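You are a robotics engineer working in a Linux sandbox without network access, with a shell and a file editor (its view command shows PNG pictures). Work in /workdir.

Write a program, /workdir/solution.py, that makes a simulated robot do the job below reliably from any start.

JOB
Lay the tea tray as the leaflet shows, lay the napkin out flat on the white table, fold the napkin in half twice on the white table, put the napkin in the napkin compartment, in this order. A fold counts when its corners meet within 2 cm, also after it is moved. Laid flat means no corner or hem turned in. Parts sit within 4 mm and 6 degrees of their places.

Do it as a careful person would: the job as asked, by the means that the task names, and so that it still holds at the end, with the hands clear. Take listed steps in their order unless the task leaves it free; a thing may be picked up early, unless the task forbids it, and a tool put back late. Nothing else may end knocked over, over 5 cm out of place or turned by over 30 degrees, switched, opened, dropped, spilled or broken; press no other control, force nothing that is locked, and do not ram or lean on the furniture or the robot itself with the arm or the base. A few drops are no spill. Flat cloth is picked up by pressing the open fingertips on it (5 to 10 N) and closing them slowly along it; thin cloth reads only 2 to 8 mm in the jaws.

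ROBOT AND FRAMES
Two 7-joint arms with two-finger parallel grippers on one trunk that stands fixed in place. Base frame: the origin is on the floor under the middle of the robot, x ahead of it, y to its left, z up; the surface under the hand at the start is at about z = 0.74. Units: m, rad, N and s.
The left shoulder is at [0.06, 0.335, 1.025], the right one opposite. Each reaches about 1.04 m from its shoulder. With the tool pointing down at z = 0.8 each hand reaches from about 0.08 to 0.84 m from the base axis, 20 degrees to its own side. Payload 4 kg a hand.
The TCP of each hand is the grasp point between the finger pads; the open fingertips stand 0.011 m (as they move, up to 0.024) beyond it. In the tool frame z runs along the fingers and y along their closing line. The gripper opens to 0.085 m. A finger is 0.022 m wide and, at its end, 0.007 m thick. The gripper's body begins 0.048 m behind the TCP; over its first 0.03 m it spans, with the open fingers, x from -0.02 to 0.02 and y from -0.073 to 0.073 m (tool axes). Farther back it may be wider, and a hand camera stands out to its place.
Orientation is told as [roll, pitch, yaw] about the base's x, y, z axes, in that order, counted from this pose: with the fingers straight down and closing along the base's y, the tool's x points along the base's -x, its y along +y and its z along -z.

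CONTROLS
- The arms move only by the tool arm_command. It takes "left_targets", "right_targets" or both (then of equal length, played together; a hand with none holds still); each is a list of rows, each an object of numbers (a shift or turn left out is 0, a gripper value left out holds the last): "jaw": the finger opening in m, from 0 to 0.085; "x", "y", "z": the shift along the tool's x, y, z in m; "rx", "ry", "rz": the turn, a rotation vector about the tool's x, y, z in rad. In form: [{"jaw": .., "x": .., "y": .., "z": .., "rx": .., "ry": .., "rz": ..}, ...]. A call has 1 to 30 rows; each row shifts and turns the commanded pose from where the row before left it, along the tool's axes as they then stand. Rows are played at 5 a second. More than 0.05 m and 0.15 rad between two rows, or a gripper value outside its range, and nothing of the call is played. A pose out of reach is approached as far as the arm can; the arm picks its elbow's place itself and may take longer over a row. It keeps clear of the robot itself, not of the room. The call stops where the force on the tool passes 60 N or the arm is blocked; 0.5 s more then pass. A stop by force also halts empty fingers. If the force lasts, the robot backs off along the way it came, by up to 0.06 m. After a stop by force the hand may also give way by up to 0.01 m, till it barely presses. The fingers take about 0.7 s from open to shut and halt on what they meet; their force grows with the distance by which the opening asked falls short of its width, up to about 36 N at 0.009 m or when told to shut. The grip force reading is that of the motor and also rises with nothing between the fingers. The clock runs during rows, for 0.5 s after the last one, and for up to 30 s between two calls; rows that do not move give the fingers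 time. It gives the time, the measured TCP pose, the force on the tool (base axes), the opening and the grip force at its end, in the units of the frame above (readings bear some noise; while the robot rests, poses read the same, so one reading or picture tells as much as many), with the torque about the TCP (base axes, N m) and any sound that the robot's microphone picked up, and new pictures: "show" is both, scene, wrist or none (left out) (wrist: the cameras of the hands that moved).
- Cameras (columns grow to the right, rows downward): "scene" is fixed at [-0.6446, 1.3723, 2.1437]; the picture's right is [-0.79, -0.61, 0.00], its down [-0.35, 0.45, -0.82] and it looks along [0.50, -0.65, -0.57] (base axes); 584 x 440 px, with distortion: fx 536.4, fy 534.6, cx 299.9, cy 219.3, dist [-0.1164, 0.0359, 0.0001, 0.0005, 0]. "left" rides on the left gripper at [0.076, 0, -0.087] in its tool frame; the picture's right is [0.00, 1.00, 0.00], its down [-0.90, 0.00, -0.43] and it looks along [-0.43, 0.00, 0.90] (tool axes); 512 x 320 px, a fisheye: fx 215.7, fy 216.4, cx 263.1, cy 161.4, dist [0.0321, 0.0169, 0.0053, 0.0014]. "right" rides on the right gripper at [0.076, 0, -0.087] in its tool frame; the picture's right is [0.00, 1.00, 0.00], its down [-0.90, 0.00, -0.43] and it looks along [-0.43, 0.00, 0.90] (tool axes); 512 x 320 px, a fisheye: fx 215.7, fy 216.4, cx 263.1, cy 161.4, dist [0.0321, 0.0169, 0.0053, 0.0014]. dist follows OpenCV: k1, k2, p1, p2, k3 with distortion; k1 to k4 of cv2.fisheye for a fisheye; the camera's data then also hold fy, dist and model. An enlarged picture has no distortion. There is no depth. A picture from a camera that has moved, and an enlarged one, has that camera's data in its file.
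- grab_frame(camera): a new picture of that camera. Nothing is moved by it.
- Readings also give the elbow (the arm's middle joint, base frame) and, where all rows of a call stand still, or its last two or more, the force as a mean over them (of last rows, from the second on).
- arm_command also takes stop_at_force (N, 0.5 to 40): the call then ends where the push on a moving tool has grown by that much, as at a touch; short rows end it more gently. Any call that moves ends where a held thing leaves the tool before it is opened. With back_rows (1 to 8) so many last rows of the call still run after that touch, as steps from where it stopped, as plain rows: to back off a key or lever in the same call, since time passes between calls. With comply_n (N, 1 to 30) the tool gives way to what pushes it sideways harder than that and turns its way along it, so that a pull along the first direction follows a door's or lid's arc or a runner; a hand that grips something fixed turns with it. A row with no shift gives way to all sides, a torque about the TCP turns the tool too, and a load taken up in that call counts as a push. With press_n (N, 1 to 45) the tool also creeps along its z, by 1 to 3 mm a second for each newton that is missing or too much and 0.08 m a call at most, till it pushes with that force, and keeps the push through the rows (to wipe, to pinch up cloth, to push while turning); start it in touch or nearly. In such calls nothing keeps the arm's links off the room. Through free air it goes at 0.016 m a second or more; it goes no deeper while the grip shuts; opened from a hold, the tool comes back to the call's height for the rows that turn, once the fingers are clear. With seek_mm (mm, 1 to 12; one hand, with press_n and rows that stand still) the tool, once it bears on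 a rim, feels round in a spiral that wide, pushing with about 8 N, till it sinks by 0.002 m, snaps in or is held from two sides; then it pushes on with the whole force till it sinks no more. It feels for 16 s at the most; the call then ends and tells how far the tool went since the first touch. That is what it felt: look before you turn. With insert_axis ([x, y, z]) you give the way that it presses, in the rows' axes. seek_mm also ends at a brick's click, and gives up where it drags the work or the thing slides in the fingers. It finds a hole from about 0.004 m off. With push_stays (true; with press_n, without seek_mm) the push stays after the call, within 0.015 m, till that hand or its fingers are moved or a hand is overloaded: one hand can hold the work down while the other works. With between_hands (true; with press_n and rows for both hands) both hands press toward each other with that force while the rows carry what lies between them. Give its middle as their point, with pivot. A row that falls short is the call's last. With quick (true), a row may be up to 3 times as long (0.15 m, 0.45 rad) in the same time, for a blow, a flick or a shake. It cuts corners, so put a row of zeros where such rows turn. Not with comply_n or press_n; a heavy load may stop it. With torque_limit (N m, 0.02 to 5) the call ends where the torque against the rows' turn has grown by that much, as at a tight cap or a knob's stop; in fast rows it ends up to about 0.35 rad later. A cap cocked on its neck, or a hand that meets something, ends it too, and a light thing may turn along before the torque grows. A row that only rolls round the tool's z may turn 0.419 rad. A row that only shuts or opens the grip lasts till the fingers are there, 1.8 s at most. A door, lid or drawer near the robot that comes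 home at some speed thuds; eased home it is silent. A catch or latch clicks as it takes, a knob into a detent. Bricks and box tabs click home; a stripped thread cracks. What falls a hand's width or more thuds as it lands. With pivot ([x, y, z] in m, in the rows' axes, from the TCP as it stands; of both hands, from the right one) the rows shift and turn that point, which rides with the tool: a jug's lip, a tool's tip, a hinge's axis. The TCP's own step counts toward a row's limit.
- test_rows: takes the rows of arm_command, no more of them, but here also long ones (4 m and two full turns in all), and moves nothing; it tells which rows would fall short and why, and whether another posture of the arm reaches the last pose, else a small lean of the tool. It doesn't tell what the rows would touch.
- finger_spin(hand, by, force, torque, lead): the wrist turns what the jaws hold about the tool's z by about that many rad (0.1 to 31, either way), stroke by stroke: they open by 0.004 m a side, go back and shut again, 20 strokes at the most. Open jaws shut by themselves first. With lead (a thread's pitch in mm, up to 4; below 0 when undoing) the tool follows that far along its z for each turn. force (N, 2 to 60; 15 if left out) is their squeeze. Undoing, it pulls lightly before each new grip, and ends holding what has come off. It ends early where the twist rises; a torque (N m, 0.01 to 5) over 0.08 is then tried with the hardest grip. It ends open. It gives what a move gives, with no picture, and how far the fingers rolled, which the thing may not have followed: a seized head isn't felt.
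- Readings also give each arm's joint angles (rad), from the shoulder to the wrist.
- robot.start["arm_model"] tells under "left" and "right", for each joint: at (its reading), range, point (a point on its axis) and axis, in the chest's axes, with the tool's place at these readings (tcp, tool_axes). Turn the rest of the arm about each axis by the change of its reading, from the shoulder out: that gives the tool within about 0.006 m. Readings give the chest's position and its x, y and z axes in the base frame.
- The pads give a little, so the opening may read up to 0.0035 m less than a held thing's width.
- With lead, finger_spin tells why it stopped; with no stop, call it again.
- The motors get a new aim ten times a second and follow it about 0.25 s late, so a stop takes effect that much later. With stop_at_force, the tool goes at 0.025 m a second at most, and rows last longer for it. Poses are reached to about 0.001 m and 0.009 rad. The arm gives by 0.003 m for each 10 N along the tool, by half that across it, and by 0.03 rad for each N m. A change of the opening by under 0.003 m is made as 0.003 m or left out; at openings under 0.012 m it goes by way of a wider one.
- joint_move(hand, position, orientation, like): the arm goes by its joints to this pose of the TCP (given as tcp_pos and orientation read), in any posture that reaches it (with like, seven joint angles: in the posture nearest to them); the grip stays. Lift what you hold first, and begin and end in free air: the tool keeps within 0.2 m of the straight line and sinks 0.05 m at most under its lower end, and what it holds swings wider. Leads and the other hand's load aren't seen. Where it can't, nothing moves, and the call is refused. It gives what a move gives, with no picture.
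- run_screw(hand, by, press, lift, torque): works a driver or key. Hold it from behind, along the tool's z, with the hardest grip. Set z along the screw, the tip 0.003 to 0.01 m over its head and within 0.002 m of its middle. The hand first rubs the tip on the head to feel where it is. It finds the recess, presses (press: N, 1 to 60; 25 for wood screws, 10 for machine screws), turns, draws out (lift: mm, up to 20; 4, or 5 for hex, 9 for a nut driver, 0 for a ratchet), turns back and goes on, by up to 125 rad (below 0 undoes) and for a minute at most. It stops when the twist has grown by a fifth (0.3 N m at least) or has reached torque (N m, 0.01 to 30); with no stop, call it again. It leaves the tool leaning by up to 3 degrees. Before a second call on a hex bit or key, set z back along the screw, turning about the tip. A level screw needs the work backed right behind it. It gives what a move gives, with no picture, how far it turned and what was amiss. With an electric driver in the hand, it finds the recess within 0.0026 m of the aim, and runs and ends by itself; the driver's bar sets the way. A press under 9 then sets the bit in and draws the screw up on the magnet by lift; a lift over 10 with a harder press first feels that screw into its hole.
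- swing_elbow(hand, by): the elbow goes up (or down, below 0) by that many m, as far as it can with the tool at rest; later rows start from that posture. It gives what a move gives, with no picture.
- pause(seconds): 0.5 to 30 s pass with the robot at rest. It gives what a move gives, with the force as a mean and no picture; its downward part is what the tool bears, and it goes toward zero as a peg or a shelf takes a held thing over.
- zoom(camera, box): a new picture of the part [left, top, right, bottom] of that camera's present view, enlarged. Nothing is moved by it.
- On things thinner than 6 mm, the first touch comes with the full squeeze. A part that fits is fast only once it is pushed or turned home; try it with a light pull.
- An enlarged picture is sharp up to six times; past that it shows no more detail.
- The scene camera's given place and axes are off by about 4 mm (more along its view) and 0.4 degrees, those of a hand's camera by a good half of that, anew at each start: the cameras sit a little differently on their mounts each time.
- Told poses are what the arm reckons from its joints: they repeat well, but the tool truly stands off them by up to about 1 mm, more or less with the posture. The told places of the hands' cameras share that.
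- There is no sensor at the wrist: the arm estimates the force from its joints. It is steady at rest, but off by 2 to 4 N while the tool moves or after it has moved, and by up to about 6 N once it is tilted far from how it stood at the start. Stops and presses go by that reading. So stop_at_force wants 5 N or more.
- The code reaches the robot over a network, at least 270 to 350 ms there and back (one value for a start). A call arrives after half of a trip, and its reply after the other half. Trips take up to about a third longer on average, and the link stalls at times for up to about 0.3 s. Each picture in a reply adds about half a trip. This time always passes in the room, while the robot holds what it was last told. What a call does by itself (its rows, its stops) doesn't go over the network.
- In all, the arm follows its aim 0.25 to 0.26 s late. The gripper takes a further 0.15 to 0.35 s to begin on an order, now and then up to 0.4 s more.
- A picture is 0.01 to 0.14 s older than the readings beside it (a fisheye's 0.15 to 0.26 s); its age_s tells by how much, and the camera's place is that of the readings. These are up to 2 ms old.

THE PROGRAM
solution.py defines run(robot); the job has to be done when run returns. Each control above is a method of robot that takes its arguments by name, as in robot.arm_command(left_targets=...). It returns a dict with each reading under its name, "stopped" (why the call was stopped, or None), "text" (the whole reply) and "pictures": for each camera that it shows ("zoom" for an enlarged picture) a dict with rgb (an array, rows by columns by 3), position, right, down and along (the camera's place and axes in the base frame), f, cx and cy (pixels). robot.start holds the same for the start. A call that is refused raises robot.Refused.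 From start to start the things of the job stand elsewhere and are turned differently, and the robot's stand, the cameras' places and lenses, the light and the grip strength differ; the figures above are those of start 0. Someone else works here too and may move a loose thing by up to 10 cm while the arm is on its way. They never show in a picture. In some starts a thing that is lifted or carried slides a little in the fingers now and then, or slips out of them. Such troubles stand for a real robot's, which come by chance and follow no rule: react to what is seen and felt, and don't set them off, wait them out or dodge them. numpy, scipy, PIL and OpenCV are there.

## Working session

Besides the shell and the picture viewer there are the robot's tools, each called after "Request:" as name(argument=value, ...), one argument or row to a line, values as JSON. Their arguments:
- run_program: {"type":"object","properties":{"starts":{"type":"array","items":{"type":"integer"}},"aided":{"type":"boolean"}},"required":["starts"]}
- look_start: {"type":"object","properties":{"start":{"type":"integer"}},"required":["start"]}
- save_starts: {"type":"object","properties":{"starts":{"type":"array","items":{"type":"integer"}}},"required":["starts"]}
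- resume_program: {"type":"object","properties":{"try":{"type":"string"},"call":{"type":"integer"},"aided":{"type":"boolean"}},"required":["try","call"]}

Start 0 reads:
time: 0.0
left_tcp_pos: [0.5297, 0.1209, 1.0275]
left_orientation: [0.0, 0.0, 0.002]
left_contact_force: [0.0, 0.0, 0.0]
left_torque: [0.0, 0.0, 0.0]
left_gripper_width: 0.0851
left_grip_force: 0.1
left_joint angles: [0.087, 0.581, -0.607, 1.222, 0.321, 1.431, 2.482]
left_elbow: [0.2879, 0.317, 1.3777]
right_tcp_pos: [0.5312, -0.3333, 1.0086]
right_orientation: [0.0, -0.002, 0.002]
right_contact_force: [0.0, 0.0, 0.0]
right_torque: [0.0, 0.0, 0.0]
right_gripper_width: 0.0851
right_grip_force: 0.0
right_joint angles: [-0.646, 0.684, -1.178, 1.424, 0.63, 1.443, 2.618]
right_elbow: [0.263, -0.4948, 1.3538]
chest position: [0.0001, 0.0, 1.025]
chest axes: [[1.0, 0.0004, 0.0], [-0.0004, 1.0, 0.0], [0.0, 0.0, 1.0]]
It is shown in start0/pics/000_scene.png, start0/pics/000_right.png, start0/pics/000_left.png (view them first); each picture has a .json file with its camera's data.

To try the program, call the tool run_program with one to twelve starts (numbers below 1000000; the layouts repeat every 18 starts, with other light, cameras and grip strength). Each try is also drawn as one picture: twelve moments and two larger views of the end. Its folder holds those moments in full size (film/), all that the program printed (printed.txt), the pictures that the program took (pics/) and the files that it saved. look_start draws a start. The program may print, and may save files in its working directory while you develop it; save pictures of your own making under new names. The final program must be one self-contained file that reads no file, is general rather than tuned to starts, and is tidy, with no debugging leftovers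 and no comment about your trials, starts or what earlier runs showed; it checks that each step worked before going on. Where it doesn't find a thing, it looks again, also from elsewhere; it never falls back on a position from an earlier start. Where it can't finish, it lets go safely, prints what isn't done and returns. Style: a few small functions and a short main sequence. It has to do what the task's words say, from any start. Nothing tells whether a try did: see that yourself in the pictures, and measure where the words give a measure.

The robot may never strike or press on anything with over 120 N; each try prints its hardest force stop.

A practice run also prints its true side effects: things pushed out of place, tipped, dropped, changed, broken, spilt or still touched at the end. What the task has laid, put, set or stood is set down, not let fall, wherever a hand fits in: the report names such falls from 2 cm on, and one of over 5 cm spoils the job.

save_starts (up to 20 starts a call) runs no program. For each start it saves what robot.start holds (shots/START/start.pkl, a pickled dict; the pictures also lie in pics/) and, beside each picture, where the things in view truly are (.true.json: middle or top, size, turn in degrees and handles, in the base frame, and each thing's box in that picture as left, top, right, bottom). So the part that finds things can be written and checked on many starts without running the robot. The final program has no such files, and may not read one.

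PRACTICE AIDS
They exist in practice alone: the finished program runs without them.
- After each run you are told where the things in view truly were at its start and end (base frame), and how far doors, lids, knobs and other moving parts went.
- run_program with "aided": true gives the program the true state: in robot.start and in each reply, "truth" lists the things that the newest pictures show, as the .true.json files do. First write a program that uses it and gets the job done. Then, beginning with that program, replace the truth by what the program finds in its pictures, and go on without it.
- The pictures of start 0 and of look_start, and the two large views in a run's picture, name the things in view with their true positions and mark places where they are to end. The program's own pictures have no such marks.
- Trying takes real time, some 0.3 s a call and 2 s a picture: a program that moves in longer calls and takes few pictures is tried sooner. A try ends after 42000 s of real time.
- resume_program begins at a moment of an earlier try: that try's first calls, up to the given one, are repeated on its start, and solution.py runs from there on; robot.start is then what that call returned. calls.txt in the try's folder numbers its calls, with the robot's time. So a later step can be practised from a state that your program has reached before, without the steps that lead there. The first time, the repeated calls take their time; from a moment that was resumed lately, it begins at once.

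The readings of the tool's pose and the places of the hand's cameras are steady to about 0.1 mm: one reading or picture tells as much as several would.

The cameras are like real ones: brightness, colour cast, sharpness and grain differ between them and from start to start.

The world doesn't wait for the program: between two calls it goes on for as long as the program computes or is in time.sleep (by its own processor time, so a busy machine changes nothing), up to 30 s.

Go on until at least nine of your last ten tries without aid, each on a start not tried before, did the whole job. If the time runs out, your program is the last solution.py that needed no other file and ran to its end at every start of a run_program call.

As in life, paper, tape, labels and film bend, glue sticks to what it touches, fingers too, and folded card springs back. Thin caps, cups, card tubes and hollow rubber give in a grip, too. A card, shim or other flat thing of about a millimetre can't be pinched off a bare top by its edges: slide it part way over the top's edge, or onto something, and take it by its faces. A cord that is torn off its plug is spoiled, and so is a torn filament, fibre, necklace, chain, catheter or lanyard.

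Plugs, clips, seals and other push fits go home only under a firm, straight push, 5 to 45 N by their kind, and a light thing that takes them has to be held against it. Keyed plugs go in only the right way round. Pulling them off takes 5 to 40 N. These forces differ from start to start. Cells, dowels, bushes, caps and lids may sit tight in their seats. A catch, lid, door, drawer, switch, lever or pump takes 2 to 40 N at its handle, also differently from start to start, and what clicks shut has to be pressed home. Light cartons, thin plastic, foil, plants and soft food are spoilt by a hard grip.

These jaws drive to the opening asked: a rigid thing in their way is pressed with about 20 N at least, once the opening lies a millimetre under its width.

```bash
cd /workdir; ls -laR . | head -50; cat start0/pics/*.json; nproc; free -g; python3 -c "import cv2, scipy, numpy; print(cv2.__version__, scipy.__version__, numpy.__version__)"; pip list 2>/dev/null
```

```text
.:
total 16
drwxr-xr-x  4 agent agent 4096 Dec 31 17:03 .
drwxr-xr-x 22 root  root  4096 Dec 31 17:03 ..
drwxr-xr-x  2 agent agent 4096 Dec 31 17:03 pics
drwxr-xr-x  3 agent agent 4096 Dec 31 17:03 start0

./pics:
total 8
drwxr-xr-x 2 agent agent 4096 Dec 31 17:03 .
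drwxr-xr-x 4 agent agent 4096 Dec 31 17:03 ..

./start0:
total 12
drwxr-xr-x 3 agent agent 4096 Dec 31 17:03 .
drwxr-xr-x 4 agent agent 4096 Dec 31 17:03 ..
drwxr-xr-x 2 agent agent 4096 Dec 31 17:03 pics

./start0/pics:
total 796
drwxr-xr-x 2 agent agent   4096 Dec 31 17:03 .
drwxr-xr-x 3 agent agent   4096 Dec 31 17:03 ..
-rw-r--r-- 1 agent agent    269 Jan  1  1970 000_left.json
-rw-r--r-- 1 agent agent 226558 Jan  1  1970 000_left.png
-rw-r--r-- 1 agent agent    272 Jan  1  1970 000_right.json
-rw-r--r-- 1 agent agent 243169 Jan  1  1970 000_right.png
-rw-r--r-- 1 agent agent    277 Jan  1  1970 000_scene.json
-rw-r--r-- 1 agent agent 315682 Jan  1  1970 000_scene.png
{"position": [0.4542, 0.1215, 1.1149], "right": [-0.0, 1.0, -0.0002], "down": [0.9026, 0.0001, 0.4305], "along": [0.4305, -0.0002, -0.9026], "f": 215.7, "cx": 263.1, "cy": 161.4, "fy": 216.4, "dist": [0.0321, 0.0169, 0.0053, 0.0014], "model": "fisheye", "age_s": 0.221}{"position": [0.4557, -0.3336, 1.0964], "right": [-0.0001, 1.0, 0.0006], "down": [0.9021, -0.0002, 0.4316], "along": [0.4316, 0.0006, -0.9021], "f": 215.7, "cx": 263.1, "cy": 161.4, "fy": 216.4, "dist": [0.0321, 0.0169, 0.0053, 0.0014], "model": "fisheye", "age_s": 0.164}{"position": [-0.6446, 1.3723, 2.1437], "right": [-0.7918, -0.6108, 0.0], "down": [-0.3499, 0.4536, -0.8196], "along": [0.5006, -0.649, -0.5729], "f": 536.4, "cx": 299.9, "cy": 219.3, "fy": 534.6, "dist": [-0.1164, 0.0359, 0.0001, 0.0005, 0], "model": "radial", "age_s": 0.078}2
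               total        used        free      shared  buff/cache   available
Mem:               3           0           3           0           0           3
Swap:              0           0           0
4.12.0 1.16.1 2.3.5
```

View /workdir/start0/pics/000_scene.png

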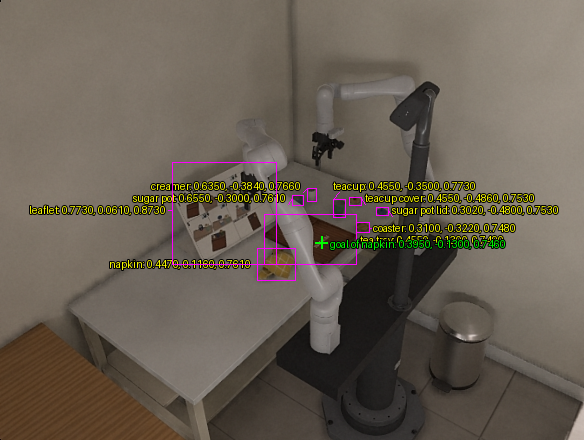

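View /workdir/start0/pics/000_right.png

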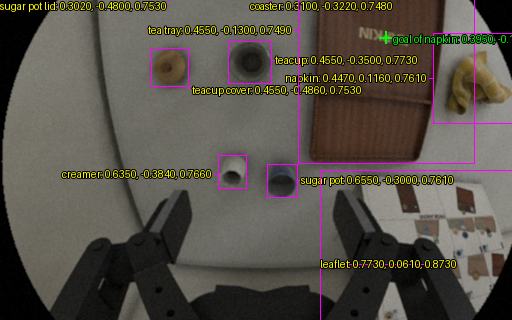

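View /workdir/start0/pics/000_left.png

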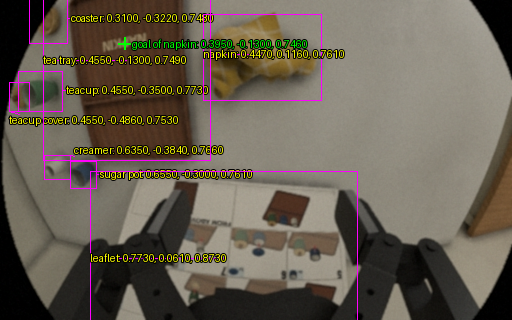

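Request:
save_starts(
  starts=[0,1,2,3,4,5,6,7,8,9,10,11,12,13,14,15,16,17],
)

```text
shots/0: start.pkl, pics/000_scene.true.json, pics/000_right.true.json, pics/000_left.true.json
shots/1: start.pkl, pics/000_scene.true.json, pics/000_right.true.json, pics/000_left.true.json
shots/2: start.pkl, pics/000_scene.true.json, pics/000_right.true.json, pics/000_left.true.json
shots/3: start.pkl, pics/000_scene.true.json, pics/000_right.true.json, pics/000_left.true.json
shots/4: start.pkl, pics/000_scene.true.json, pics/000_right.true.json, pics/000_left.true.json
shots/5: start.pkl, pics/000_scene.true.json, pics/000_right.true.json, pics/000_left.true.json
shots/6: start.pkl, pics/000_scene.true.json, pics/000_right.true.json, pics/000_left.true.json
shots/7: start.pkl, pics/000_scene.true.json, pics/000_right.true.json, pics/000_left.true.json
shots/8: start.pkl, pics/000_scene.true.json, pics/000_right.true.json, pics/000_left.true.json
shots/9: start.pkl, pics/000_scene.true.json, pics/000_right.true.json, pics/000_left.true.json
shots/10: start.pkl, pics/000_scene.true.json, pics/000_right.true.json, pics/000_left.true.json
shots/11: start.pkl, pics/000_scene.true.json, pics/000_right.true.json, pics/000_left.true.json
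shots/12: start.pkl, pics/000_scene.true.json, pics/000_right.true.json, pics/000_left.true.json
shots/13: start.pkl, pics/000_scene.true.json, pics/000_right.true.json, pics/000_left.true.json
shots/14: start.pkl, pics/000_scene.true.json, pics/000_right.true.json, pics/000_left.true.json
shots/15: start.pkl, pics/000_scene.true.json, pics/000_right.true.json, pics/000_left.true.json
shots/16: start.pkl, pics/000_scene.true.json, pics/000_right.true.json, pics/000_left.true.json
shots/17: start.pkl, pics/000_scene.true.json, pics/000_right.true.json, pics/000_left.true.json
```

Request:
look_start(
  start=1,
)

```text
time: 0.0
left_tcp_pos: [0.4523, 0.0875, 1.0459]
left_orientation: [0.0, -0.002, 0.002]
left_contact_force: [0.0, 0.0, 0.0]
left_torque: [0.0, 0.0, 0.0]
left_gripper_width: 0.0853
left_grip_force: 0.1
left_joint angles: [0.3, 0.4, -0.384, 1.388, 0.148, 1.381, 2.457]
left_elbow: [0.2161, 0.2879, 1.4132]
right_tcp_pos: [0.4834, -0.3156, 1.0672]
right_orientation: [0.0, 0.0, 0.0]
right_contact_force: [0.0, 0.0, 0.0]
right_torque: [0.0, 0.0, 0.0]
right_gripper_width: 0.0853
right_grip_force: 0.1
right_joint angles: [-0.712, 0.534, -1.239, 1.44, 0.503, 1.518, 2.634]
right_elbow: [0.212, -0.474, 1.3899]
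chest position: [-0.0001, -0.0, 1.0248]
chest axes: [[1.0, 0.0, 0.0], [0.0, 1.0, 0.0], [0.0, 0.0, 1.0]]
pictures: runs/002_start1/pics/000_scene.png, runs/002_start1/pics/000_right.png, runs/002_start1/pics/000_left.png
```

```bash
cd /workdir; ls -R shots/0; cat shots/0/pics/*.true.json; python3 -c "
import pickle
d=pickle.load(open('shots/0/start.pkl','rb'))
for k,v in d.items():
    if k!='pictures': print(k, ':', v)
for k,v in d['pictures'].items():
    print(k, {a:(b if a!='rgb' else b.shape) for a,b in v.items()})
"
```

```text
shots/0:
pics
start.pkl

shots/0/pics:
000_left.json
000_left.png
000_left.true.json
000_right.json
000_right.png
000_right.true.json
000_scene.json
000_scene.png
000_scene.true.json
{"time_s": 0.0, "things": [{"name": "coaster", "centre": [0.31, -0.322, 0.748], "size": [0.058, 0.058, 0.016], "yaw": 69.0, "tilt": 0, "foot_top_z": [0.74, 0.756], "box": [29, -4, 67, 43]}, {"name": "teacup", "centre": [0.455, -0.35, 0.773], "size": [0.055, 0.054, 0.066], "yaw": 64.0, "tilt": 0, "foot_top_z": [0.74, 0.806], "box": [18, 71, 62, 111]}, {"name": "teacup cover", "centre": [0.455, -0.486, 0.753], "size": [0.056, 0.056, 0.027], "yaw": 114.0, "tilt": 0, "foot_top_z": [0.74, 0.767], "box": [9, 82, 29, 111]}, {"name": "sugar pot", "centre": [0.655, -0.3, 0.761], "size": [0.05, 0.049, 0.042], "yaw": -74.0, "tilt": 0, "foot_top_z": [0.74, 0.782], "box": [70, 161, 96, 188]}, {"name": "sugar pot lid", "centre": [0.302, -0.48, 0.753], "size": [0.05, 0.05, 0.027], "yaw": 175.0, "tilt": 0, "foot_top_z": [0.74, 0.767]}, {"name": "creamer", "centre": [0.635, -0.384, 0.766], "size": [0.04, 0.04, 0.052], "yaw": 82.0, "tilt": 0, "foot_top_z": [0.74, 0.792], "box": [44, 155, 70, 179]}, {"name": "napkin", "centre": [0.447, 0.116, 0.761], "corners": [[0.367, 0.141, 0.741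], [0.416, 0.037, 0.763], [0.509, 0.051, 0.753], [0.466, 0.205, 0.743]], "top_z": 0.804, "own_corners": [[0.492, 0.134, 0.741], [0.442, 0.212, 0.745], [0.367, 0.141, 0.741], [0.504, 0.073, 0.741]], "lies_open": 0.21, "box": [203, 14, 321, 100]}, {"name": "white table", "top": [0.595, 0.07, 0.74], "size": [1.38, 0.68], "yaw": 90.0}, {"name": "napkin compartment", "top": [0.395, -0.13, 0.746], "size": [0.224, 0.198], "yaw": -90.0}, {"name": "leaflet", "centre": [0.773, 0.061, 0.873], "size": [0.42, 0.193, 0.265], "yaw": -95.0, "tilt": 0, "foot_top_z": [0.74, 1.005], "box": [90, 171, 357, 343]}, {"name": "tea tray", "centre": [0.455, -0.13, 0.749], "size": [0.24, 0.335, 0.018], "yaw": -90.0, "tilt": 0, "foot_top_z": [0.74, 0.758], "box": [43, -35, 210, 160]}]}{"time_s": 0.0, "things": [{"name": "coaster", "centre": [0.31, -0.322, 0.748], "size": [0.058, 0.058, 0.016], "yaw": 69.0, "tilt": 0, "foot_top_z": [0.74, 0.756], "box": [250, -48, 291, -8]}, {"name": "teacup", "centre": [0.455, -0.35, 0.773], "size": [0.055, 0.054, 0.066], "yaw": 64.0, "tilt": 0, "foot_top_z": [0.74, 0.806], "box": [228, 41, 271, 83]}, {"name": "teacup cover", "centre": [0.455, -0.486, 0.753], "size": [0.056, 0.056, 0.027], "yaw": 114.0, "tilt": 0, "foot_top_z": [0.74, 0.767], "box": [151, 48, 188, 86]}, {"name": "sugar pot", "centre": [0.655, -0.3, 0.761], "size": [0.05, 0.049, 0.042], "yaw": -74.0, "tilt": 0, "foot_top_z": [0.74, 0.782], "box": [267, 164, 297, 197]}, {"name": "sugar pot lid", "centre": [0.302, -0.48, 0.753], "size": [0.05, 0.05, 0.027], "yaw": 175.0, "tilt": 0, "foot_top_z": [0.74, 0.767], "box": [150, -43, 188, -6]}, {"name": "creamer", "centre": [0.635, -0.384, 0.766], "size": [0.04, 0.04, 0.052], "yaw": 82.0, "tilt": 0, "foot_top_z": [0.74, 0.792], "box": [218, 155, 246, 188]},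 {"name": "napkin", "centre": [0.447, 0.116, 0.761], "corners": [[0.367, 0.141, 0.741], [0.416, 0.037, 0.763], [0.509, 0.051, 0.753], [0.466, 0.205, 0.743]], "top_z": 0.804, "own_corners": [[0.492, 0.134, 0.741], [0.442, 0.212, 0.745], [0.367, 0.141, 0.741], [0.504, 0.073, 0.741]], "lies_open": 0.21, "box": [433, 33, 515, 123]}, {"name": "white table", "top": [0.595, 0.07, 0.74], "size": [1.38, 0.68], "yaw": 90.0}, {"name": "napkin compartment", "top": [0.395, -0.13, 0.746], "size": [0.224, 0.198], "yaw": -90.0}, {"name": "leaflet", "centre": [0.773, 0.061, 0.873], "size": [0.42, 0.193, 0.265], "yaw": -95.0, "tilt": 0, "foot_top_z": [0.74, 1.005], "box": [320, 170, 528, 357]}, {"name": "tea tray", "centre": [0.455, -0.13, 0.749], "size": [0.24, 0.335, 0.018], "yaw": -90.0, "tilt": 0, "foot_top_z": [0.74, 0.758], "box": [298, -42, 474, 163]}]}{"time_s": 0.0, "things": [{"name": "coaster", "centre": [0.31, -0.322, 0.748], "size": [0.058, 0.058, 0.016], "yaw": 69.0, "tilt": 0, "foot_top_z": [0.74, 0.756], "box": [356, 222, 369, 232]}, {"name": "teacup", "centre": [0.455, -0.35, 0.773], "size": [0.055, 0.054, 0.066], "yaw": 64.0, "tilt": 0, "foot_top_z": [0.74, 0.806], "box": [333, 199, 345, 217]}, {"name": "teacup cover", "centre": [0.455, -0.486, 0.753], "size": [0.056, 0.056, 0.027], "yaw": 114.0, "tilt": 0, "foot_top_z": [0.74, 0.767], "box": [349, 197, 361, 205]}, {"name": "sugar pot", "centre": [0.655, -0.3, 0.761], "size": [0.05, 0.049, 0.042], "yaw": -74.0, "tilt": 0, "foot_top_z": [0.74, 0.782], "box": [292, 195, 303, 205]}, {"name": "sugar pot lid", "centre": [0.302, -0.48, 0.753], "size": [0.05, 0.05, 0.027], "yaw": 175.0, "tilt": 0, "foot_top_z": [0.74, 0.767], "box": [376, 207, 388, 215]}, {"name": "creamer", "centre": [0.635, -0.384, 0.766], "size": [0.04, 0.04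, 0.052], "yaw": 82.0, "tilt": 0, "foot_top_z": [0.74, 0.792], "box": [307, 188, 316, 201]}, {"name": "napkin", "centre": [0.447, 0.116, 0.761], "corners": [[0.367, 0.141, 0.741], [0.416, 0.037, 0.763], [0.509, 0.051, 0.753], [0.466, 0.205, 0.743]], "top_z": 0.804, "own_corners": [[0.492, 0.134, 0.741], [0.442, 0.212, 0.745], [0.367, 0.141, 0.741], [0.504, 0.073, 0.741]], "lies_open": 0.21, "box": [257, 248, 295, 280]}, {"name": "white table", "top": [0.595, 0.07, 0.74], "size": [1.38, 0.68], "yaw": 90.0}, {"name": "napkin compartment", "top": [0.395, -0.13, 0.746], "size": [0.224, 0.198], "yaw": -90.0}, {"name": "leaflet", "centre": [0.773, 0.061, 0.873], "size": [0.42, 0.193, 0.265], "yaw": -95.0, "tilt": 0, "foot_top_z": [0.74, 1.005], "box": [172, 162, 276, 264]}, {"name": "tea tray", "centre": [0.455, -0.13, 0.749], "size": [0.24, 0.335, 0.018], "yaw": -90.0, "tilt": 0, "foot_top_z": [0.74, 0.758], "box": [264, 214, 356, 264]}]}stopped : None
text : time: 0.0
left_tcp_pos: [0.5297, 0.1209, 1.0275]
left_orientation: [0.0, 0.0, 0.002]
left_contact_force: [0.0, 0.0, 0.0]
left_torque: [0.0, 0.0, 0.0]
left_gripper_width: 0.0851
left_grip_force: 0.1
left_joint angles: [0.087, 0.581, -0.607, 1.222, 0.321, 1.431, 2.482]
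left_elbow: [0.2879, 0.317, 1.3777]
right_tcp_pos: [0.5312, -0.3333, 1.0086]
right_orientation: [0.0, -0.002, 0.002]
right_contact_force: [0.0, 0.0, 0.0]
right_torque: [0.0, 0.0, 0.0]
right_gripper_width: 0.0851
right_grip_force: 0.0
right_joint angles: [-0.646, 0.684, -1.178, 1.424, 0.63, 1.443, 2.618]
right_elbow: [0.263, -0.4948, 1.3538]
chest position: [0.0001, 0.0, 1.025]
chest axes: [[1.0, 0.0004, 0.0], [-0.0004, 1.0, 0.0], [0.0, 0.0, 1.0]]
time : 0.0
left_tcp_pos : [0.5297, 0.1209, 1.0275]
left_orientation : [0.0, 0.0, 0.002]
left_contact_force : [0.0, 0.0, 0.0]
left_torque : [0.0, 0.0, 0.0]
left_gripper_width : 0.0851
left_grip_force : 0.1
left_joint angles : [0.087, 0.581, -0.607, 1.222, 0.321, 1.431, 2.482]
left_elbow : [0.2879, 0.317, 1.3777]
right_tcp_pos : [0.5312, -0.3333, 1.0086]
right_orientation : [0.0, -0.002, 0.002]
right_contact_force : [0.0, 0.0, 0.0]
right_torque : [0.0, 0.0, 0.0]
right_gripper_width : 0.0851
right_grip_force : 0.0
right_joint angles : [-0.646, 0.684, -1.178, 1.424, 0.63, 1.443, 2.618]
right_elbow : [0.263, -0.4948, 1.3538]
chest position : [0.0001, 0.0, 1.025]
chest axes : [[1.0, 0.0004, 0.0], [-0.0004, 1.0, 0.0], [0.0, 0.0, 1.0]]
arm_model : {'left': {'at': [0.08744, 0.58119, -0.60737, 1.2226, 0.32201, 1.43187, 2.48099], 'range': [[-3.05433, 3.05433], [-2.19911, 2.19911], [-3.05433, 3.05433], [0.03491, 2.53073], [-3.05433, 3.05433], [-2.04204, 2.04204], [-3.05433, 3.05433]], 'point': [[0.06, 0.33, -0.1284], [0.0605, 0.3354, 0.0], [0.1761, 0.3316, 0.1758], [0.2877, 0.3166, 0.3537], [0.4473, 0.1851, 0.3268], [0.53, 0.1206, 0.3121], [0.5299, 0.1205, 0.1447]], 'axis': [[0.0, 0.0, -1.0], [0.0874, 0.9962, 0.0], [0.5469, -0.048, 0.8358], [0.547, 0.7763, -0.3134], [0.7824, -0.6072, -0.1386], [0.6131, 0.79, 0.0], [-0.0001, 0.0, -1.0]], 'slides':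 [False, False, False, False, False, False, False], 'tcp': [0.5299, 0.1205, 0.0026], 'tool_axes': [[-1.0, -0.0006, 0.0001], [-0.0006, 1.0, 0.0], [-0.0001, 0.0, -1.0]]}, 'right': {'at': [-0.64647, 0.68487, -1.17775, 1.42436, 0.62971, 1.44269, 2.6173], 'range': [[-3.05433, 3.05433], [-2.19911, 2.19911], [-3.05433, 3.05433], [0.03491, 2.53073], [-3.05433, 3.05433], [-2.04204, 2.04204], [-3.05433, 3.05433]], 'point': [[0.06, -0.33, -0.1284], [0.0568, -0.3343, 0.0], [0.1591, -0.4195, 0.1629], [0.2632, -0.495, 0.3296], [0.4399, -0.3867, 0.3069], [0.5308, -0.3339, 0.2935], [0.5309, -0.3336, 0.1261]], 'axis': [[0.0, 0.0, 1.0], [0.6023, 0.7983, 0.0], [-0.5049, 0.381, -0.7745], [-0.3404, 0.7367, 0.5843], [-0.8584, -0.4971, 0.1267], [-0.5011, 0.8654, 0.0001], [-0.0009, -0.0006, 1.0]], 'slides': [False, False, False, False, False, False, False], 'tcp': [0.531, -0.3335, -0.016], 'tool_axes': [[-1.0, -0.0006, -0.0009], [-0.0006, 1.0, 0.0006], [0.0009, 0.0006, -1.0]]}}
scene {'position': array([-0.6446,  1.3723,  2.1437]), 'right': array([-0.7918, -0.6108,  0.    ]), 'down': array([-0.3499,  0.4536, -0.8196]), 'along': array([ 0.5006, -0.649 , -0.5729]), 'f': 536.4, 'cx': 299.9, 'cy': 219.3, 'fy': 534.6, 'dist': array([-1.164e-01,  3.590e-02,  1.000e-04,  5.000e-04,  0.000e+00]), 'model': 'radial', 'age_s': 0.078, 'rgb': (440, 584, 3)}
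right {'position': array([ 0.4557, -0.3336,  1.0964]), 'right': array([-1.e-04,  1.e+00,  6.e-04]), 'down': array([ 9.021e-01, -2.000e-04,  4.316e-01]), 'along': array([ 4.316e-01,  6.000e-04, -9.021e-01]), 'f': 215.7, 'cx': 263.1, 'cy': 161.4, 'fy': 216.4, 'dist': array([0.0321, 0.0169, 0.0053, 0.0014]), 'model': 'fisheye', 'age_s': 0.164, 'rgb': (320, 512, 3)}
left {'position': array([0.4542, 0.1215, 1.1149]), 'right': array([-0.e+00,  1.e+00, -2.e-04]), 'down': array([9.026e-01, 1.000e-04, 4.305e-01]), 'along': array([ 4.305e-01, -2.000e-04, -9.026e-01]), 'f': 215.7, 'cx': 263.1, 'cy': 161.4, 'fy': 216.4, 'dist': array([0.0321, 0.0169, 0.0053, 0.0014]), 'model': 'fisheye', 'age_s': 0.221, 'rgb': (320, 512, 3)}
```

View /workdir/runs/002_start1/pics/000_scene.png

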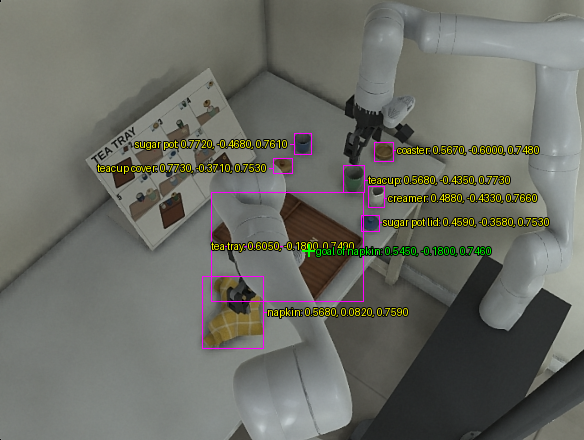

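```bash
cd /workdir; mkdir -p tmp; cat > tools_mont.py <<'E'
import pickle, numpy as np, cv2, json
for cam,cols in (('scene',3),('right',3),('left',3)):
  for part in (0,1):
    ims=[]
    for s in range(part*9,part*9+9):
        d=pickle.load(open(f'shots/{s}/start.pkl','rb'))
        im=d['pictures'][cam]['rgb'][:,:,::-1].copy()
        im=cv2.resize(im,(584,440)) if cam=='scene' else im
        cv2.putText(im,str(s),(5,25),0,0.8,(0,0,255),2)
        ims.append(im)
    rows=[np.hstack(ims[i:i+cols]) for i in range(0,len(ims),cols)]
    cv2.imwrite(f'tmp/m_{cam}{part}.png',np.vstack(rows))
for s in range(18):
    t=json.load(open(f'shots/{s}/pics/000_scene.true.json'))['things']
    d=pickle.load(open(f'shots/{s}/start.pkl','rb'))
    print('START',s, d['left_tcp_pos'], d['right_tcp_pos'], d['pictures']['scene']['position'], d['pictures']['scene']['rgb'].shape,d['pictures']['left']['rgb'].shape)
    for x in t:
        x.pop('box',None)
        print('   ',*[f'{k}={v}' for k,v in x.items() if k not in('tilt','foot_top_z','corners')])
E
python3 tools_mont.py
```

```text
START 0 [0.5297, 0.1209, 1.0275] [0.5312, -0.3333, 1.0086] [-0.6446  1.3723  2.1437] (440, 584, 3) (320, 512, 3)
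    name=coaster centre=[0.31, -0.322, 0.748] size=[0.058, 0.058, 0.016] yaw=69.0
    name=teacup centre=[0.455, -0.35, 0.773] size=[0.055, 0.054, 0.066] yaw=64.0
    name=teacup cover centre=[0.455, -0.486, 0.753] size=[0.056, 0.056, 0.027] yaw=114.0
    name=sugar pot centre=[0.655, -0.3, 0.761] size=[0.05, 0.049, 0.042] yaw=-74.0
    name=sugar pot lid centre=[0.302, -0.48, 0.753] size=[0.05, 0.05, 0.027] yaw=175.0
    name=creamer centre=[0.635, -0.384, 0.766] size=[0.04, 0.04, 0.052] yaw=82.0
    name=napkin centre=[0.447, 0.116, 0.761] top_z=0.804 own_corners=[[0.492, 0.134, 0.741], [0.442, 0.212, 0.745], [0.367, 0.141, 0.741], [0.504, 0.073, 0.741]] lies_open=0.21
    name=white table top=[0.595, 0.07, 0.74] size=[1.38, 0.68] yaw=90.0
    name=napkin compartment top=[0.395, -0.13, 0.746] size=[0.224, 0.198] yaw=-90.0
    name=leaflet centre=[0.773, 0.061, 0.873] size=[0.42, 0.193, 0.265] yaw=-95.0
    name=tea tray centre=[0.455, -0.13, 0.749] size=[0.24, 0.335, 0.018] yaw=-90.0
START 1 [0.4523, 0.0875, 1.0459] [0.4834, -0.3156, 1.0672] [0.1162 0.4102 1.9453] (440, 584, 3) (320, 512, 3)
    name=coaster centre=[0.567, -0.6, 0.748] size=[0.058, 0.058, 0.016] yaw=-93.0
    name=teacup centre=[0.568, -0.435, 0.773] size=[0.055, 0.054, 0.066] yaw=-3.0
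    name=teacup cover centre=[0.773, -0.371, 0.753] size=[0.056, 0.056, 0.027] yaw=66.0
    name=sugar pot centre=[0.772, -0.468, 0.761] size=[0.05, 0.049, 0.042] yaw=69.0
    name=sugar pot lid centre=[0.459, -0.358, 0.753] size=[0.05, 0.05, 0.027] yaw=23.0
    name=creamer centre=[0.488, -0.433, 0.766] size=[0.04, 0.04, 0.052] yaw=-80.0
    name=napkin centre=[0.568, 0.082, 0.759] top_z=0.799 own_corners=[[0.606, 0.104, 0.741], [0.562, 0.174, 0.755], [0.485, 0.065, 0.741], [0.655, 0.054, 0.754]] lies_open=0.23
    name=white table top=[0.745, 0.02, 0.74] size=[1.38, 0.68] yaw=90.0
    name=napkin compartment top=[0.545, -0.18, 0.746] size=[0.224, 0.198] yaw=-90.0
    name=tea tray centre=[0.605, -0.18, 0.749] size=[0.24, 0.335, 0.018] yaw=-90.0
START 2 [0.5342, 0.1014, 1.0021] [0.4307, -0.3321, 1.0628] [0.1555 0.6229 1.0911] (440, 584, 3) (320, 512, 3)
    name=coaster centre=[0.547, -0.357, 0.748] size=[0.058, 0.058, 0.016] yaw=-9.0
    name=teacup centre=[0.65, -0.443, 0.773] size=[0.055, 0.054, 0.066] yaw=155.0
    name=teacup cover centre=[0.483, -0.519, 0.753] size=[0.056, 0.056, 0.027] yaw=31.0
    name=sugar pot centre=[0.875, -0.331, 0.761] size=[0.05, 0.049, 0.042] yaw=-6.0
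    name=sugar pot lid centre=[0.605, -0.556, 0.753] size=[0.05, 0.05, 0.027] yaw=-175.0
    name=creamer centre=[0.759, -0.413, 0.766] size=[0.04, 0.04, 0.052] yaw=-24.0
    name=napkin centre=[0.585, 0.082, 0.758] top_z=0.798 own_corners=[[0.624, 0.098, 0.741], [0.577, 0.166, 0.744], [0.513, 0.071, 0.763], [0.655, 0.009, 0.741]] lies_open=0.23
    name=white table top=[0.695, 0.02, 0.74] size=[1.38, 0.68] yaw=90.0
    name=napkin compartment top=[0.495, -0.18, 0.746] size=[0.224, 0.198] yaw=-90.0
    name=tea tray centre=[0.555, -0.18, 0.749] size=[0.24, 0.335, 0.018] yaw=-90.0
    name=leaflet centre=[0.891, -0.06, 0.873] size=[0.42, 0.193, 0.265] yaw=-80.0
START 3 [0.5079, 0.1935, 0.9825] [0.4923, -0.2313, 1.05] [ 0.1971 -0.3869  2.1597] (440, 584, 3) (320, 512, 3)
    name=coaster centre=[0.467, -0.528, 0.748] size=[0.058, 0.058, 0.016] yaw=-74.0
    name=teacup centre=[0.689, -0.342, 0.773] size=[0.055, 0.054, 0.066] yaw=-92.0
    name=teacup cover centre=[0.527, -0.423, 0.753] size=[0.056, 0.056, 0.027] yaw=123.0
    name=sugar pot centre=[0.817, -0.382, 0.761] size=[0.05, 0.049, 0.042] yaw=-69.0
    name=sugar pot lid centre=[0.581, -0.314, 0.753] size=[0.05, 0.05, 0.027] yaw=122.0
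    name=creamer centre=[0.686, -0.474, 0.766] size=[0.04, 0.04, 0.052] yaw=-137.0
    name=napkin centre=[0.533, 0.193, 0.757] top_z=0.794 own_corners=[[0.596, 0.203, 0.741], [0.561, 0.266, 0.755], [0.448, 0.284, 0.744], [0.58, 0.165, 0.741]] lies_open=0.22
    name=white table top=[0.745, 0.07, 0.74] size=[1.38, 0.68] yaw=90.0
    name=napkin compartment top=[0.545, -0.13, 0.746] size=[0.224, 0.198] yaw=-90.0
    name=tea tray centre=[0.605, -0.13, 0.749] size=[0.24, 0.335, 0.018] yaw=-90.0
START 4 [0.4447, 0.1155, 1.0654] [0.4362, -0.3241, 1.0493] [0.1207 0.0151 2.1104] (440, 584, 3) (320, 512, 3)
    name=coaster centre=[0.405, -0.452, 0.748] size=[0.058, 0.058, 0.016] yaw=19.0
    name=teacup centre=[0.485, -0.381, 0.773] size=[0.055, 0.054, 0.066] yaw=88.0
    name=teacup cover centre=[0.544, -0.584, 0.753] size=[0.056, 0.056, 0.027] yaw=-167.0
    name=sugar pot centre=[0.667, -0.355, 0.761] size=[0.05, 0.049, 0.042] yaw=-56.0
    name=sugar pot lid centre=[0.629, -0.443, 0.753] size=[0.05, 0.05, 0.027] yaw=61.0
    name=creamer centre=[0.726, -0.475, 0.766] size=[0.04, 0.04, 0.052] yaw=172.0
    name=napkin centre=[0.47, 0.114, 0.755] top_z=0.788 own_corners=[[0.527, 0.142, 0.741], [0.562, 0.179, 0.754], [0.421, 0.19, 0.741], [0.51, 0.068, 0.741]] lies_open=0.24
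    name=white table top=[0.695, 0.02, 0.74] size=[1.38, 0.68] yaw=90.0
    name=napkin compartment top=[0.495, -0.18, 0.746] size=[0.224, 0.198] yaw=-90.0
    name=tea tray centre=[0.555, -0.18, 0.749] size=[0.24, 0.335, 0.018] yaw=-90.0
START 5 [0.5389, 0.0744, 1.0318] [0.5542, -0.2933, 0.9756] [-0.0743  0.0683  2.0797] (440, 584, 3) (320, 512, 3)
    name=coaster centre=[0.348, -0.352, 0.748] size=[0.058, 0.058, 0.016] yaw=33.0
    name=teacup centre=[0.452, -0.306, 0.773] size=[0.055, 0.054, 0.066] yaw=22.0
    name=teacup cover centre=[0.317, -0.481, 0.753] size=[0.056, 0.056, 0.027] yaw=-88.0
    name=sugar pot centre=[0.549, -0.309, 0.761] size=[0.05, 0.049, 0.042] yaw=-9.0
    name=sugar pot lid centre=[0.614, -0.463, 0.753] size=[0.05, 0.05, 0.027] yaw=15.0
    name=creamer centre=[0.389, -0.471, 0.766] size=[0.04, 0.04, 0.052] yaw=-130.0
    name=napkin centre=[0.411, 0.18, 0.762] top_z=0.802 own_corners=[[0.465, 0.207, 0.741], [0.393, 0.261, 0.753], [0.35, 0.23, 0.741], [0.454, 0.182, 0.77]] lies_open=0.19
    name=white table top=[0.595, 0.07, 0.74] size=[1.38, 0.68] yaw=90.0
    name=napkin compartment top=[0.395, -0.13, 0.746] size=[0.224, 0.198] yaw=-90.0
    name=tea tray centre=[0.455, -0.13, 0.749] size=[0.24, 0.335, 0.018] yaw=-90.0
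    name=leaflet centre=[0.791, -0.005, 0.873] size=[0.42, 0.193, 0.265] yaw=-81.0
START 6 [0.5315, 0.1126, 0.9882] [0.5238, -0.3769, 1.0321] [0.3303 0.0224 1.8084] (440, 584, 3) (320, 512, 3)
    name=coaster centre=[0.442, -0.368, 0.748] size=[0.058, 0.058, 0.016] yaw=110.0
    name=teacup centre=[0.564, -0.359, 0.773] size=[0.055, 0.054, 0.066] yaw=159.0
    name=teacup cover centre=[0.468, -0.464, 0.753] size=[0.056, 0.056, 0.027] yaw=102.0
    name=sugar pot centre=[0.672, -0.334, 0.761] size=[0.05, 0.049, 0.042] yaw=48.0
    name=sugar pot lid centre=[0.71, -0.468, 0.753] size=[0.05, 0.05, 0.027] yaw=-171.0
    name=creamer centre=[0.552, -0.527, 0.766] size=[0.04, 0.04, 0.052] yaw=165.0
    name=napkin centre=[0.6, 0.237, 0.759] top_z=0.791 own_corners=[[0.65, 0.242, 0.741], [0.605, 0.327, 0.741], [0.568, 0.289, 0.764], [0.624, 0.123, 0.742]] lies_open=0.2
    name=white table top=[0.695, 0.07, 0.74] size=[1.38, 0.68] yaw=90.0
    name=napkin compartment top=[0.495, -0.13, 0.746] size=[0.224, 0.198] yaw=-90.0
    name=tea tray centre=[0.555, -0.13, 0.749] size=[0.24, 0.335, 0.018] yaw=-90.0
    name=leaflet centre=[0.862, -0.029, 0.873] size=[0.42, 0.193, 0.265] yaw=-94.0
START 7 [0.5181, 0.1641, 1.0348] [0.4911, -0.2335, 1.0207] [ 0.1795 -0.1086  2.1458] (440, 584, 3) (320, 512, 3)
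    name=coaster centre=[0.618, -0.35, 0.748] size=[0.058, 0.058, 0.016] yaw=-149.0
    name=teacup centre=[0.797, -0.225, 0.773] size=[0.055, 0.054, 0.066] yaw=-95.0
    name=teacup cover centre=[0.496, -0.379, 0.753] size=[0.056, 0.056, 0.027] yaw=51.0
    name=sugar pot centre=[0.604, -0.241, 0.761] size=[0.05, 0.049, 0.042] yaw=2.0
    name=sugar pot lid centre=[0.63, -0.475, 0.753] size=[0.05, 0.05, 0.027] yaw=136.0
    name=creamer centre=[0.423, -0.244, 0.766] size=[0.04, 0.04, 0.052] yaw=80.0
    name=napkin centre=[0.423, 0.24, 0.76] top_z=0.801 own_corners=[[0.477, 0.258, 0.741], [0.423, 0.329, 0.744], [0.374, 0.301, 0.741], [0.437, 0.124, 0.778]] lies_open=0.24
    name=white table top=[0.645, 0.12, 0.74] size=[1.38, 0.68] yaw=90.0
    name=napkin compartment top=[0.445, -0.08, 0.746] size=[0.224, 0.198] yaw=-90.0
    name=tea tray centre=[0.505, -0.08, 0.749] size=[0.24, 0.335, 0.018] yaw=-90.0
    name=leaflet centre=[0.862, 0.088, 0.873] size=[0.42, 0.193, 0.265] yaw=-90.0
START 8 [0.533, 0.1052, 1.0073] [0.236, -0.6333, 1.0025] [ 0.2805 -0.2123  1.8535] (440, 584, 3) (320, 512, 3)
    name=coaster centre=[0.485, -0.452, 0.748] size=[0.058, 0.058, 0.016] yaw=29.0
    name=teacup centre=[0.852, -0.365, 0.773] size=[0.055, 0.054, 0.066] yaw=41.0
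    name=teacup cover centre=[0.387, -0.534, 0.753] size=[0.056, 0.056, 0.027] yaw=77.0
    name=sugar pot centre=[0.731, -0.432, 0.761] size=[0.05, 0.049, 0.042] yaw=-66.0
    name=sugar pot lid centre=[0.604, -0.47, 0.753] size=[0.05, 0.05, 0.027] yaw=-89.0
    name=creamer centre=[0.636, -0.566, 0.766] size=[0.04, 0.04, 0.052] yaw=-174.0
    name=napkin centre=[0.542, 0.113, 0.763] top_z=0.82 own_corners=[[0.588, 0.136, 0.741], [0.51, 0.189, 0.741], [0.485, 0.142, 0.748], [0.609, 0.034, 0.741]] lies_open=0.19
    name=white table top=[0.695, -0.03, 0.74] size=[1.38, 0.68] yaw=90.0
    name=napkin compartment top=[0.495, -0.23, 0.746] size=[0.224, 0.198] yaw=-90.0
    name=leaflet centre=[0.857, -0.049, 0.873] size=[0.42, 0.193, 0.265] yaw=-93.0
    name=tea tray centre=[0.555, -0.23, 0.749] size=[0.24, 0.335, 0.018] yaw=-90.0
START 9 [0.5174, 0.166, 1.0008] [0.4529, -0.3003, 1.0292] [ 0.3669 -0.0836  1.8093] (440, 584, 3) (320, 512, 3)
    name=coaster centre=[0.509, -0.327, 0.748] size=[0.058, 0.058, 0.016] yaw=-88.0
    name=teacup centre=[0.65, -0.315, 0.773] size=[0.055, 0.054, 0.066] yaw=-100.0
    name=teacup cover centre=[0.425, -0.523, 0.753] size=[0.056, 0.056, 0.027] yaw=-146.0
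    name=sugar pot centre=[0.548, -0.449, 0.761] size=[0.05, 0.049, 0.042] yaw=-147.0
    name=sugar pot lid centre=[0.751, -0.512, 0.753] size=[0.05, 0.05, 0.027] yaw=20.0
    name=creamer centre=[0.893, -0.309, 0.766] size=[0.04, 0.04, 0.052] yaw=158.0
    name=napkin centre=[0.536, 0.14, 0.758] top_z=0.807 own_corners=[[0.586, 0.166, 0.741], [0.542, 0.241, 0.741], [0.456, 0.149, 0.741], [0.618, 0.098, 0.741]] lies_open=0.25
    name=white table top=[0.745, 0.07, 0.74] size=[1.38, 0.68] yaw=90.0
    name=napkin compartment top=[0.545, -0.13, 0.746] size=[0.224, 0.198] yaw=-90.0
    name=tea tray centre=[0.605, -0.13, 0.749] size=[0.24, 0.335, 0.018] yaw=-90.0
START 10 [0.5297, 0.1218, 0.9987] [0.4894, -0.353, 1.0053] [0.0595 0.6737 1.1106] (440, 584, 3) (320, 512, 3)
    name=coaster centre=[0.501, -0.371, 0.748] size=[0.058, 0.058, 0.016] yaw=152.0
    name=teacup centre=[0.406, -0.492, 0.773] size=[0.055, 0.054, 0.066] yaw=65.0
    name=teacup cover centre=[0.585, -0.502, 0.753] size=[0.056, 0.056, 0.027] yaw=-44.0
    name=sugar pot centre=[0.619, -0.294, 0.761] size=[0.05, 0.049, 0.042] yaw=-8.0
    name=sugar pot lid centre=[0.682, -0.468, 0.753] size=[0.05, 0.05, 0.027] yaw=-154.0
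    name=creamer centre=[0.386, -0.398, 0.766] size=[0.04, 0.04, 0.052] yaw=34.0
    name=napkin centre=[0.499, 0.202, 0.759] top_z=0.809 own_corners=[[0.547, 0.233, 0.741], [0.515, 0.319, 0.759], [0.427, 0.17, 0.741], [0.555, 0.15, 0.741]] lies_open=0.21
    name=white table top=[0.645, 0.07, 0.74] size=[1.38, 0.68] yaw=90.0
    name=napkin compartment top=[0.445, -0.13, 0.746] size=[0.224, 0.198] yaw=-90.0
    name=tea tray centre=[0.505, -0.13, 0.749] size=[0.24, 0.335, 0.018] yaw=-90.0
    name=leaflet centre=[0.813, -0.147, 0.873] size=[0.42, 0.193, 0.265] yaw=-83.0
START 11 [0.4529, 0.0827, 1.0305] [0.4529, -0.4329, 1.0263] [3.3810e-01 1.3000e-03 1.7564e+00] (440, 584, 3) (320, 512, 3)
    name=coaster centre=[0.495, -0.422, 0.748] size=[0.058, 0.058, 0.016] yaw=-164.0
    name=teacup centre=[0.682, -0.505, 0.773] size=[0.055, 0.054, 0.066] yaw=-80.0
    name=teacup cover centre=[0.427, -0.532, 0.753] size=[0.056, 0.056, 0.027] yaw=66.0
    name=sugar pot centre=[0.569, -0.51, 0.761] size=[0.05, 0.049, 0.042] yaw=-166.0
    name=sugar pot lid centre=[0.647, -0.429, 0.753] size=[0.05, 0.05, 0.027] yaw=-12.0
    name=creamer centre=[0.535, -0.599, 0.766] size=[0.04, 0.04, 0.052] yaw=-174.0
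    name=napkin centre=[0.521, 0.013, 0.762] top_z=0.801 own_corners=[[0.576, 0.033, 0.741], [0.522, 0.092, 0.743], [0.476, 0.076, 0.744], [0.513, -0.061, 0.769]] lies_open=0.23
    name=white table top=[0.645, -0.03, 0.74] size=[1.38, 0.68] yaw=90.0
    name=napkin compartment top=[0.445, -0.23, 0.746] size=[0.224, 0.198] yaw=-90.0
    name=tea tray centre=[0.505, -0.23, 0.749] size=[0.24, 0.335, 0.018] yaw=-90.0
START 12 [0.5421, 0.0388, 1.0811] [0.4202, -0.3449, 1.0718] [0.2923 0.527  1.4083] (440, 584, 3) (320, 512, 3)
    name=coaster centre=[0.543, -0.565, 0.748] size=[0.058, 0.058, 0.016] yaw=-109.0
    name=teacup centre=[0.568, -0.47, 0.773] size=[0.055, 0.054, 0.066] yaw=114.0
    name=teacup cover centre=[0.372, -0.51, 0.753] size=[0.056, 0.056, 0.027] yaw=176.0
    name=sugar pot centre=[0.716, -0.43, 0.761] size=[0.05, 0.049, 0.042] yaw=135.0
    name=sugar pot lid centre=[0.648, -0.561, 0.753] size=[0.05, 0.05, 0.027] yaw=82.0
    name=creamer centre=[0.4, -0.396, 0.766] size=[0.04, 0.04, 0.052] yaw=-74.0
    name=napkin centre=[0.49, 0.098, 0.764] top_z=0.815 own_corners=[[0.541, 0.122, 0.741], [0.493, 0.183, 0.76], [0.429, 0.166, 0.743], [0.544, 0.082, 0.757]] lies_open=0.21
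    name=white table top=[0.645, -0.03, 0.74] size=[1.38, 0.68] yaw=90.0
    name=napkin compartment top=[0.445, -0.23, 0.746] size=[0.224, 0.198] yaw=-90.0
    name=tea tray centre=[0.505, -0.23, 0.749] size=[0.24, 0.335, 0.018] yaw=-90.0
    name=leaflet centre=[0.842, -0.164, 0.873] size=[0.42, 0.193, 0.265] yaw=-93.0
START 13 [0.4547, 0.0711, 1.0335] [0.4931, -0.3873, 0.997] [0.2987 0.6521 1.2411] (440, 584, 3) (320, 512, 3)
    name=coaster centre=[0.37, -0.367, 0.748] size=[0.058, 0.058, 0.016] yaw=-103.0
    name=teacup centre=[0.59, -0.363, 0.773] size=[0.055, 0.054, 0.066] yaw=-107.0
    name=teacup cover centre=[0.468, -0.38, 0.753] size=[0.056, 0.056, 0.027] yaw=-158.0
    name=sugar pot centre=[0.804, -0.391, 0.761] size=[0.05, 0.049, 0.042] yaw=26.0
    name=sugar pot lid centre=[0.599, -0.563, 0.753] size=[0.05, 0.05, 0.027] yaw=101.0
    name=creamer centre=[0.559, -0.442, 0.766] size=[0.04, 0.04, 0.052] yaw=77.0
    name=napkin centre=[0.513, 0.093, 0.756] top_z=0.808 own_corners=[[0.533, 0.144, 0.741], [0.454, 0.172, 0.741], [0.468, 0.025, 0.742], [0.596, 0.11, 0.752]] lies_open=0.22
    name=white table top=[0.695, 0.02, 0.74] size=[1.38, 0.68] yaw=90.0
    name=napkin compartment top=[0.495, -0.18, 0.746] size=[0.224, 0.198] yaw=-90.0
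    name=tea tray centre=[0.555, -0.18, 0.749] size=[0.24, 0.335, 0.018] yaw=-90.0
START 14 [0.4547, 0.0692, 1.0272] [0.4707, -0.4339, 1.0775] [0.2247 0.6064 1.2841] (440, 584, 3) (320, 512, 3)
    name=coaster centre=[0.329, -0.363, 0.748] size=[0.058, 0.058, 0.016] yaw=-114.0
    name=teacup centre=[0.715, -0.354, 0.773] size=[0.055, 0.054, 0.066] yaw=-164.0
    name=teacup cover centre=[0.391, -0.474, 0.753] size=[0.056, 0.056, 0.027] yaw=169.0
    name=sugar pot centre=[0.52, -0.403, 0.761] size=[0.05, 0.049, 0.042] yaw=62.0
    name=sugar pot lid centre=[0.422, -0.603, 0.753] size=[0.05, 0.05, 0.027] yaw=0.0
    name=creamer centre=[0.501, -0.56, 0.766] size=[0.04, 0.04, 0.052] yaw=145.0
    name=napkin centre=[0.494, 0.122, 0.758] top_z=0.808 own_corners=[[0.535, 0.169, 0.741], [0.501, 0.224, 0.741], [0.412, 0.097, 0.741], [0.596, 0.047, 0.741]] lies_open=0.26
    name=white table top=[0.595, 0.02, 0.74] size=[1.38, 0.68] yaw=90.0
    name=napkin compartment top=[0.395, -0.18, 0.746] size=[0.224, 0.198] yaw=-90.0
    name=tea tray centre=[0.455, -0.18, 0.749] size=[0.24, 0.335, 0.018] yaw=-90.0
    name=leaflet centre=[0.78, -0.065, 0.873] size=[0.42, 0.193, 0.265] yaw=-99.0
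START 15 [0.5328, 0.1073, 0.9832] [0.5811, -0.4092, 0.9763] [-0.553   1.3386  2.0849] (440, 584, 3) (320, 512, 3)
    name=coaster centre=[0.424, -0.34, 0.748] size=[0.058, 0.058, 0.016] yaw=112.0
    name=teacup centre=[0.604, -0.312, 0.773] size=[0.055, 0.054, 0.066] yaw=-99.0
    name=teacup cover centre=[0.551, -0.484, 0.753] size=[0.056, 0.056, 0.027] yaw=41.0
    name=sugar pot centre=[0.701, -0.327, 0.761] size=[0.05, 0.049, 0.042] yaw=-15.0
    name=sugar pot lid centre=[0.701, -0.432, 0.753] size=[0.05, 0.05, 0.027] yaw=-28.0
    name=creamer centre=[0.518, -0.314, 0.766] size=[0.04, 0.04, 0.052] yaw=140.0
    name=napkin centre=[0.578, 0.247, 0.758] top_z=0.798 own_corners=[[0.629, 0.278, 0.741], [0.56, 0.322, 0.755], [0.515, 0.309, 0.741], [0.614, 0.235, 0.741]] lies_open=0.2
    name=white table top=[0.695, 0.07, 0.74] size=[1.38, 0.68] yaw=90.0
    name=napkin compartment top=[0.495, -0.13, 0.746] size=[0.224, 0.198] yaw=-90.0
    name=tea tray centre=[0.555, -0.13, 0.749] size=[0.24, 0.335, 0.018] yaw=-90.0
    name=leaflet centre=[0.879, 0.001, 0.873] size=[0.42, 0.193, 0.265] yaw=-77.0
START 16 [0.4532, 0.0797, 1.0741] [0.4938, -0.352, 1.0079] [0.5289 0.6638 1.3904] (440, 584, 3) (320, 512, 3)
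    name=coaster centre=[0.471, -0.326, 0.748] size=[0.058, 0.058, 0.016] yaw=103.0
    name=teacup centre=[0.582, -0.317, 0.773] size=[0.055, 0.054, 0.066] yaw=12.0
    name=teacup cover centre=[0.507, -0.417, 0.753] size=[0.056, 0.056, 0.027] yaw=174.0
    name=sugar pot centre=[0.663, -0.356, 0.761] size=[0.05, 0.049, 0.042] yaw=-98.0
    name=sugar pot lid centre=[0.595, -0.467, 0.753] size=[0.05, 0.05, 0.027] yaw=-114.0
    name=creamer centre=[0.78, -0.431, 0.766] size=[0.04, 0.04, 0.052] yaw=-38.0
    name=napkin centre=[0.634, 0.155, 0.755] top_z=0.791 own_corners=[[0.666, 0.203, 0.741], [0.605, 0.235, 0.749], [0.527, 0.135, 0.747], [0.718, 0.156, 0.762]] lies_open=0.25
    name=white table top=[0.745, 0.07, 0.74] size=[1.38, 0.68] yaw=90.0
    name=napkin compartment top=[0.545, -0.13, 0.746] size=[0.224, 0.198] yaw=-90.0
    name=tea tray centre=[0.605, -0.13, 0.749] size=[0.24, 0.335, 0.018] yaw=-90.0
START 17 [0.4405, 0.1316, 1.0709] [0.4772, -0.3613, 1.0217] [0.2454 0.0659 1.7656] (440, 584, 3) (320, 512, 3)
    name=coaster centre=[0.601, -0.39, 0.748] size=[0.058, 0.058, 0.016] yaw=-48.0
    name=teacup centre=[0.701, -0.353, 0.773] size=[0.055, 0.054, 0.066] yaw=56.0
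    name=teacup cover centre=[0.369, -0.523, 0.753] size=[0.056, 0.056, 0.027] yaw=-150.0
    name=sugar pot centre=[0.5, -0.523, 0.761] size=[0.05, 0.049, 0.042] yaw=130.0
    name=sugar pot lid centre=[0.466, -0.412, 0.753] size=[0.05, 0.05, 0.027] yaw=128.0
    name=creamer centre=[0.366, -0.319, 0.766] size=[0.04, 0.04, 0.052] yaw=-59.0
    name=napkin centre=[0.48, 0.237, 0.758] top_z=0.799 own_corners=[[0.519, 0.267, 0.741], [0.474, 0.325, 0.751], [0.38, 0.253, 0.741], [0.563, 0.209, 0.743]] lies_open=0.22
    name=white table top=[0.645, 0.07, 0.74] size=[1.38, 0.68] yaw=90.0
    name=napkin compartment top=[0.445, -0.13, 0.746] size=[0.224, 0.198] yaw=-90.0
    name=tea tray centre=[0.505, -0.13, 0.749] size=[0.24, 0.335, 0.018] yaw=-90.0
```

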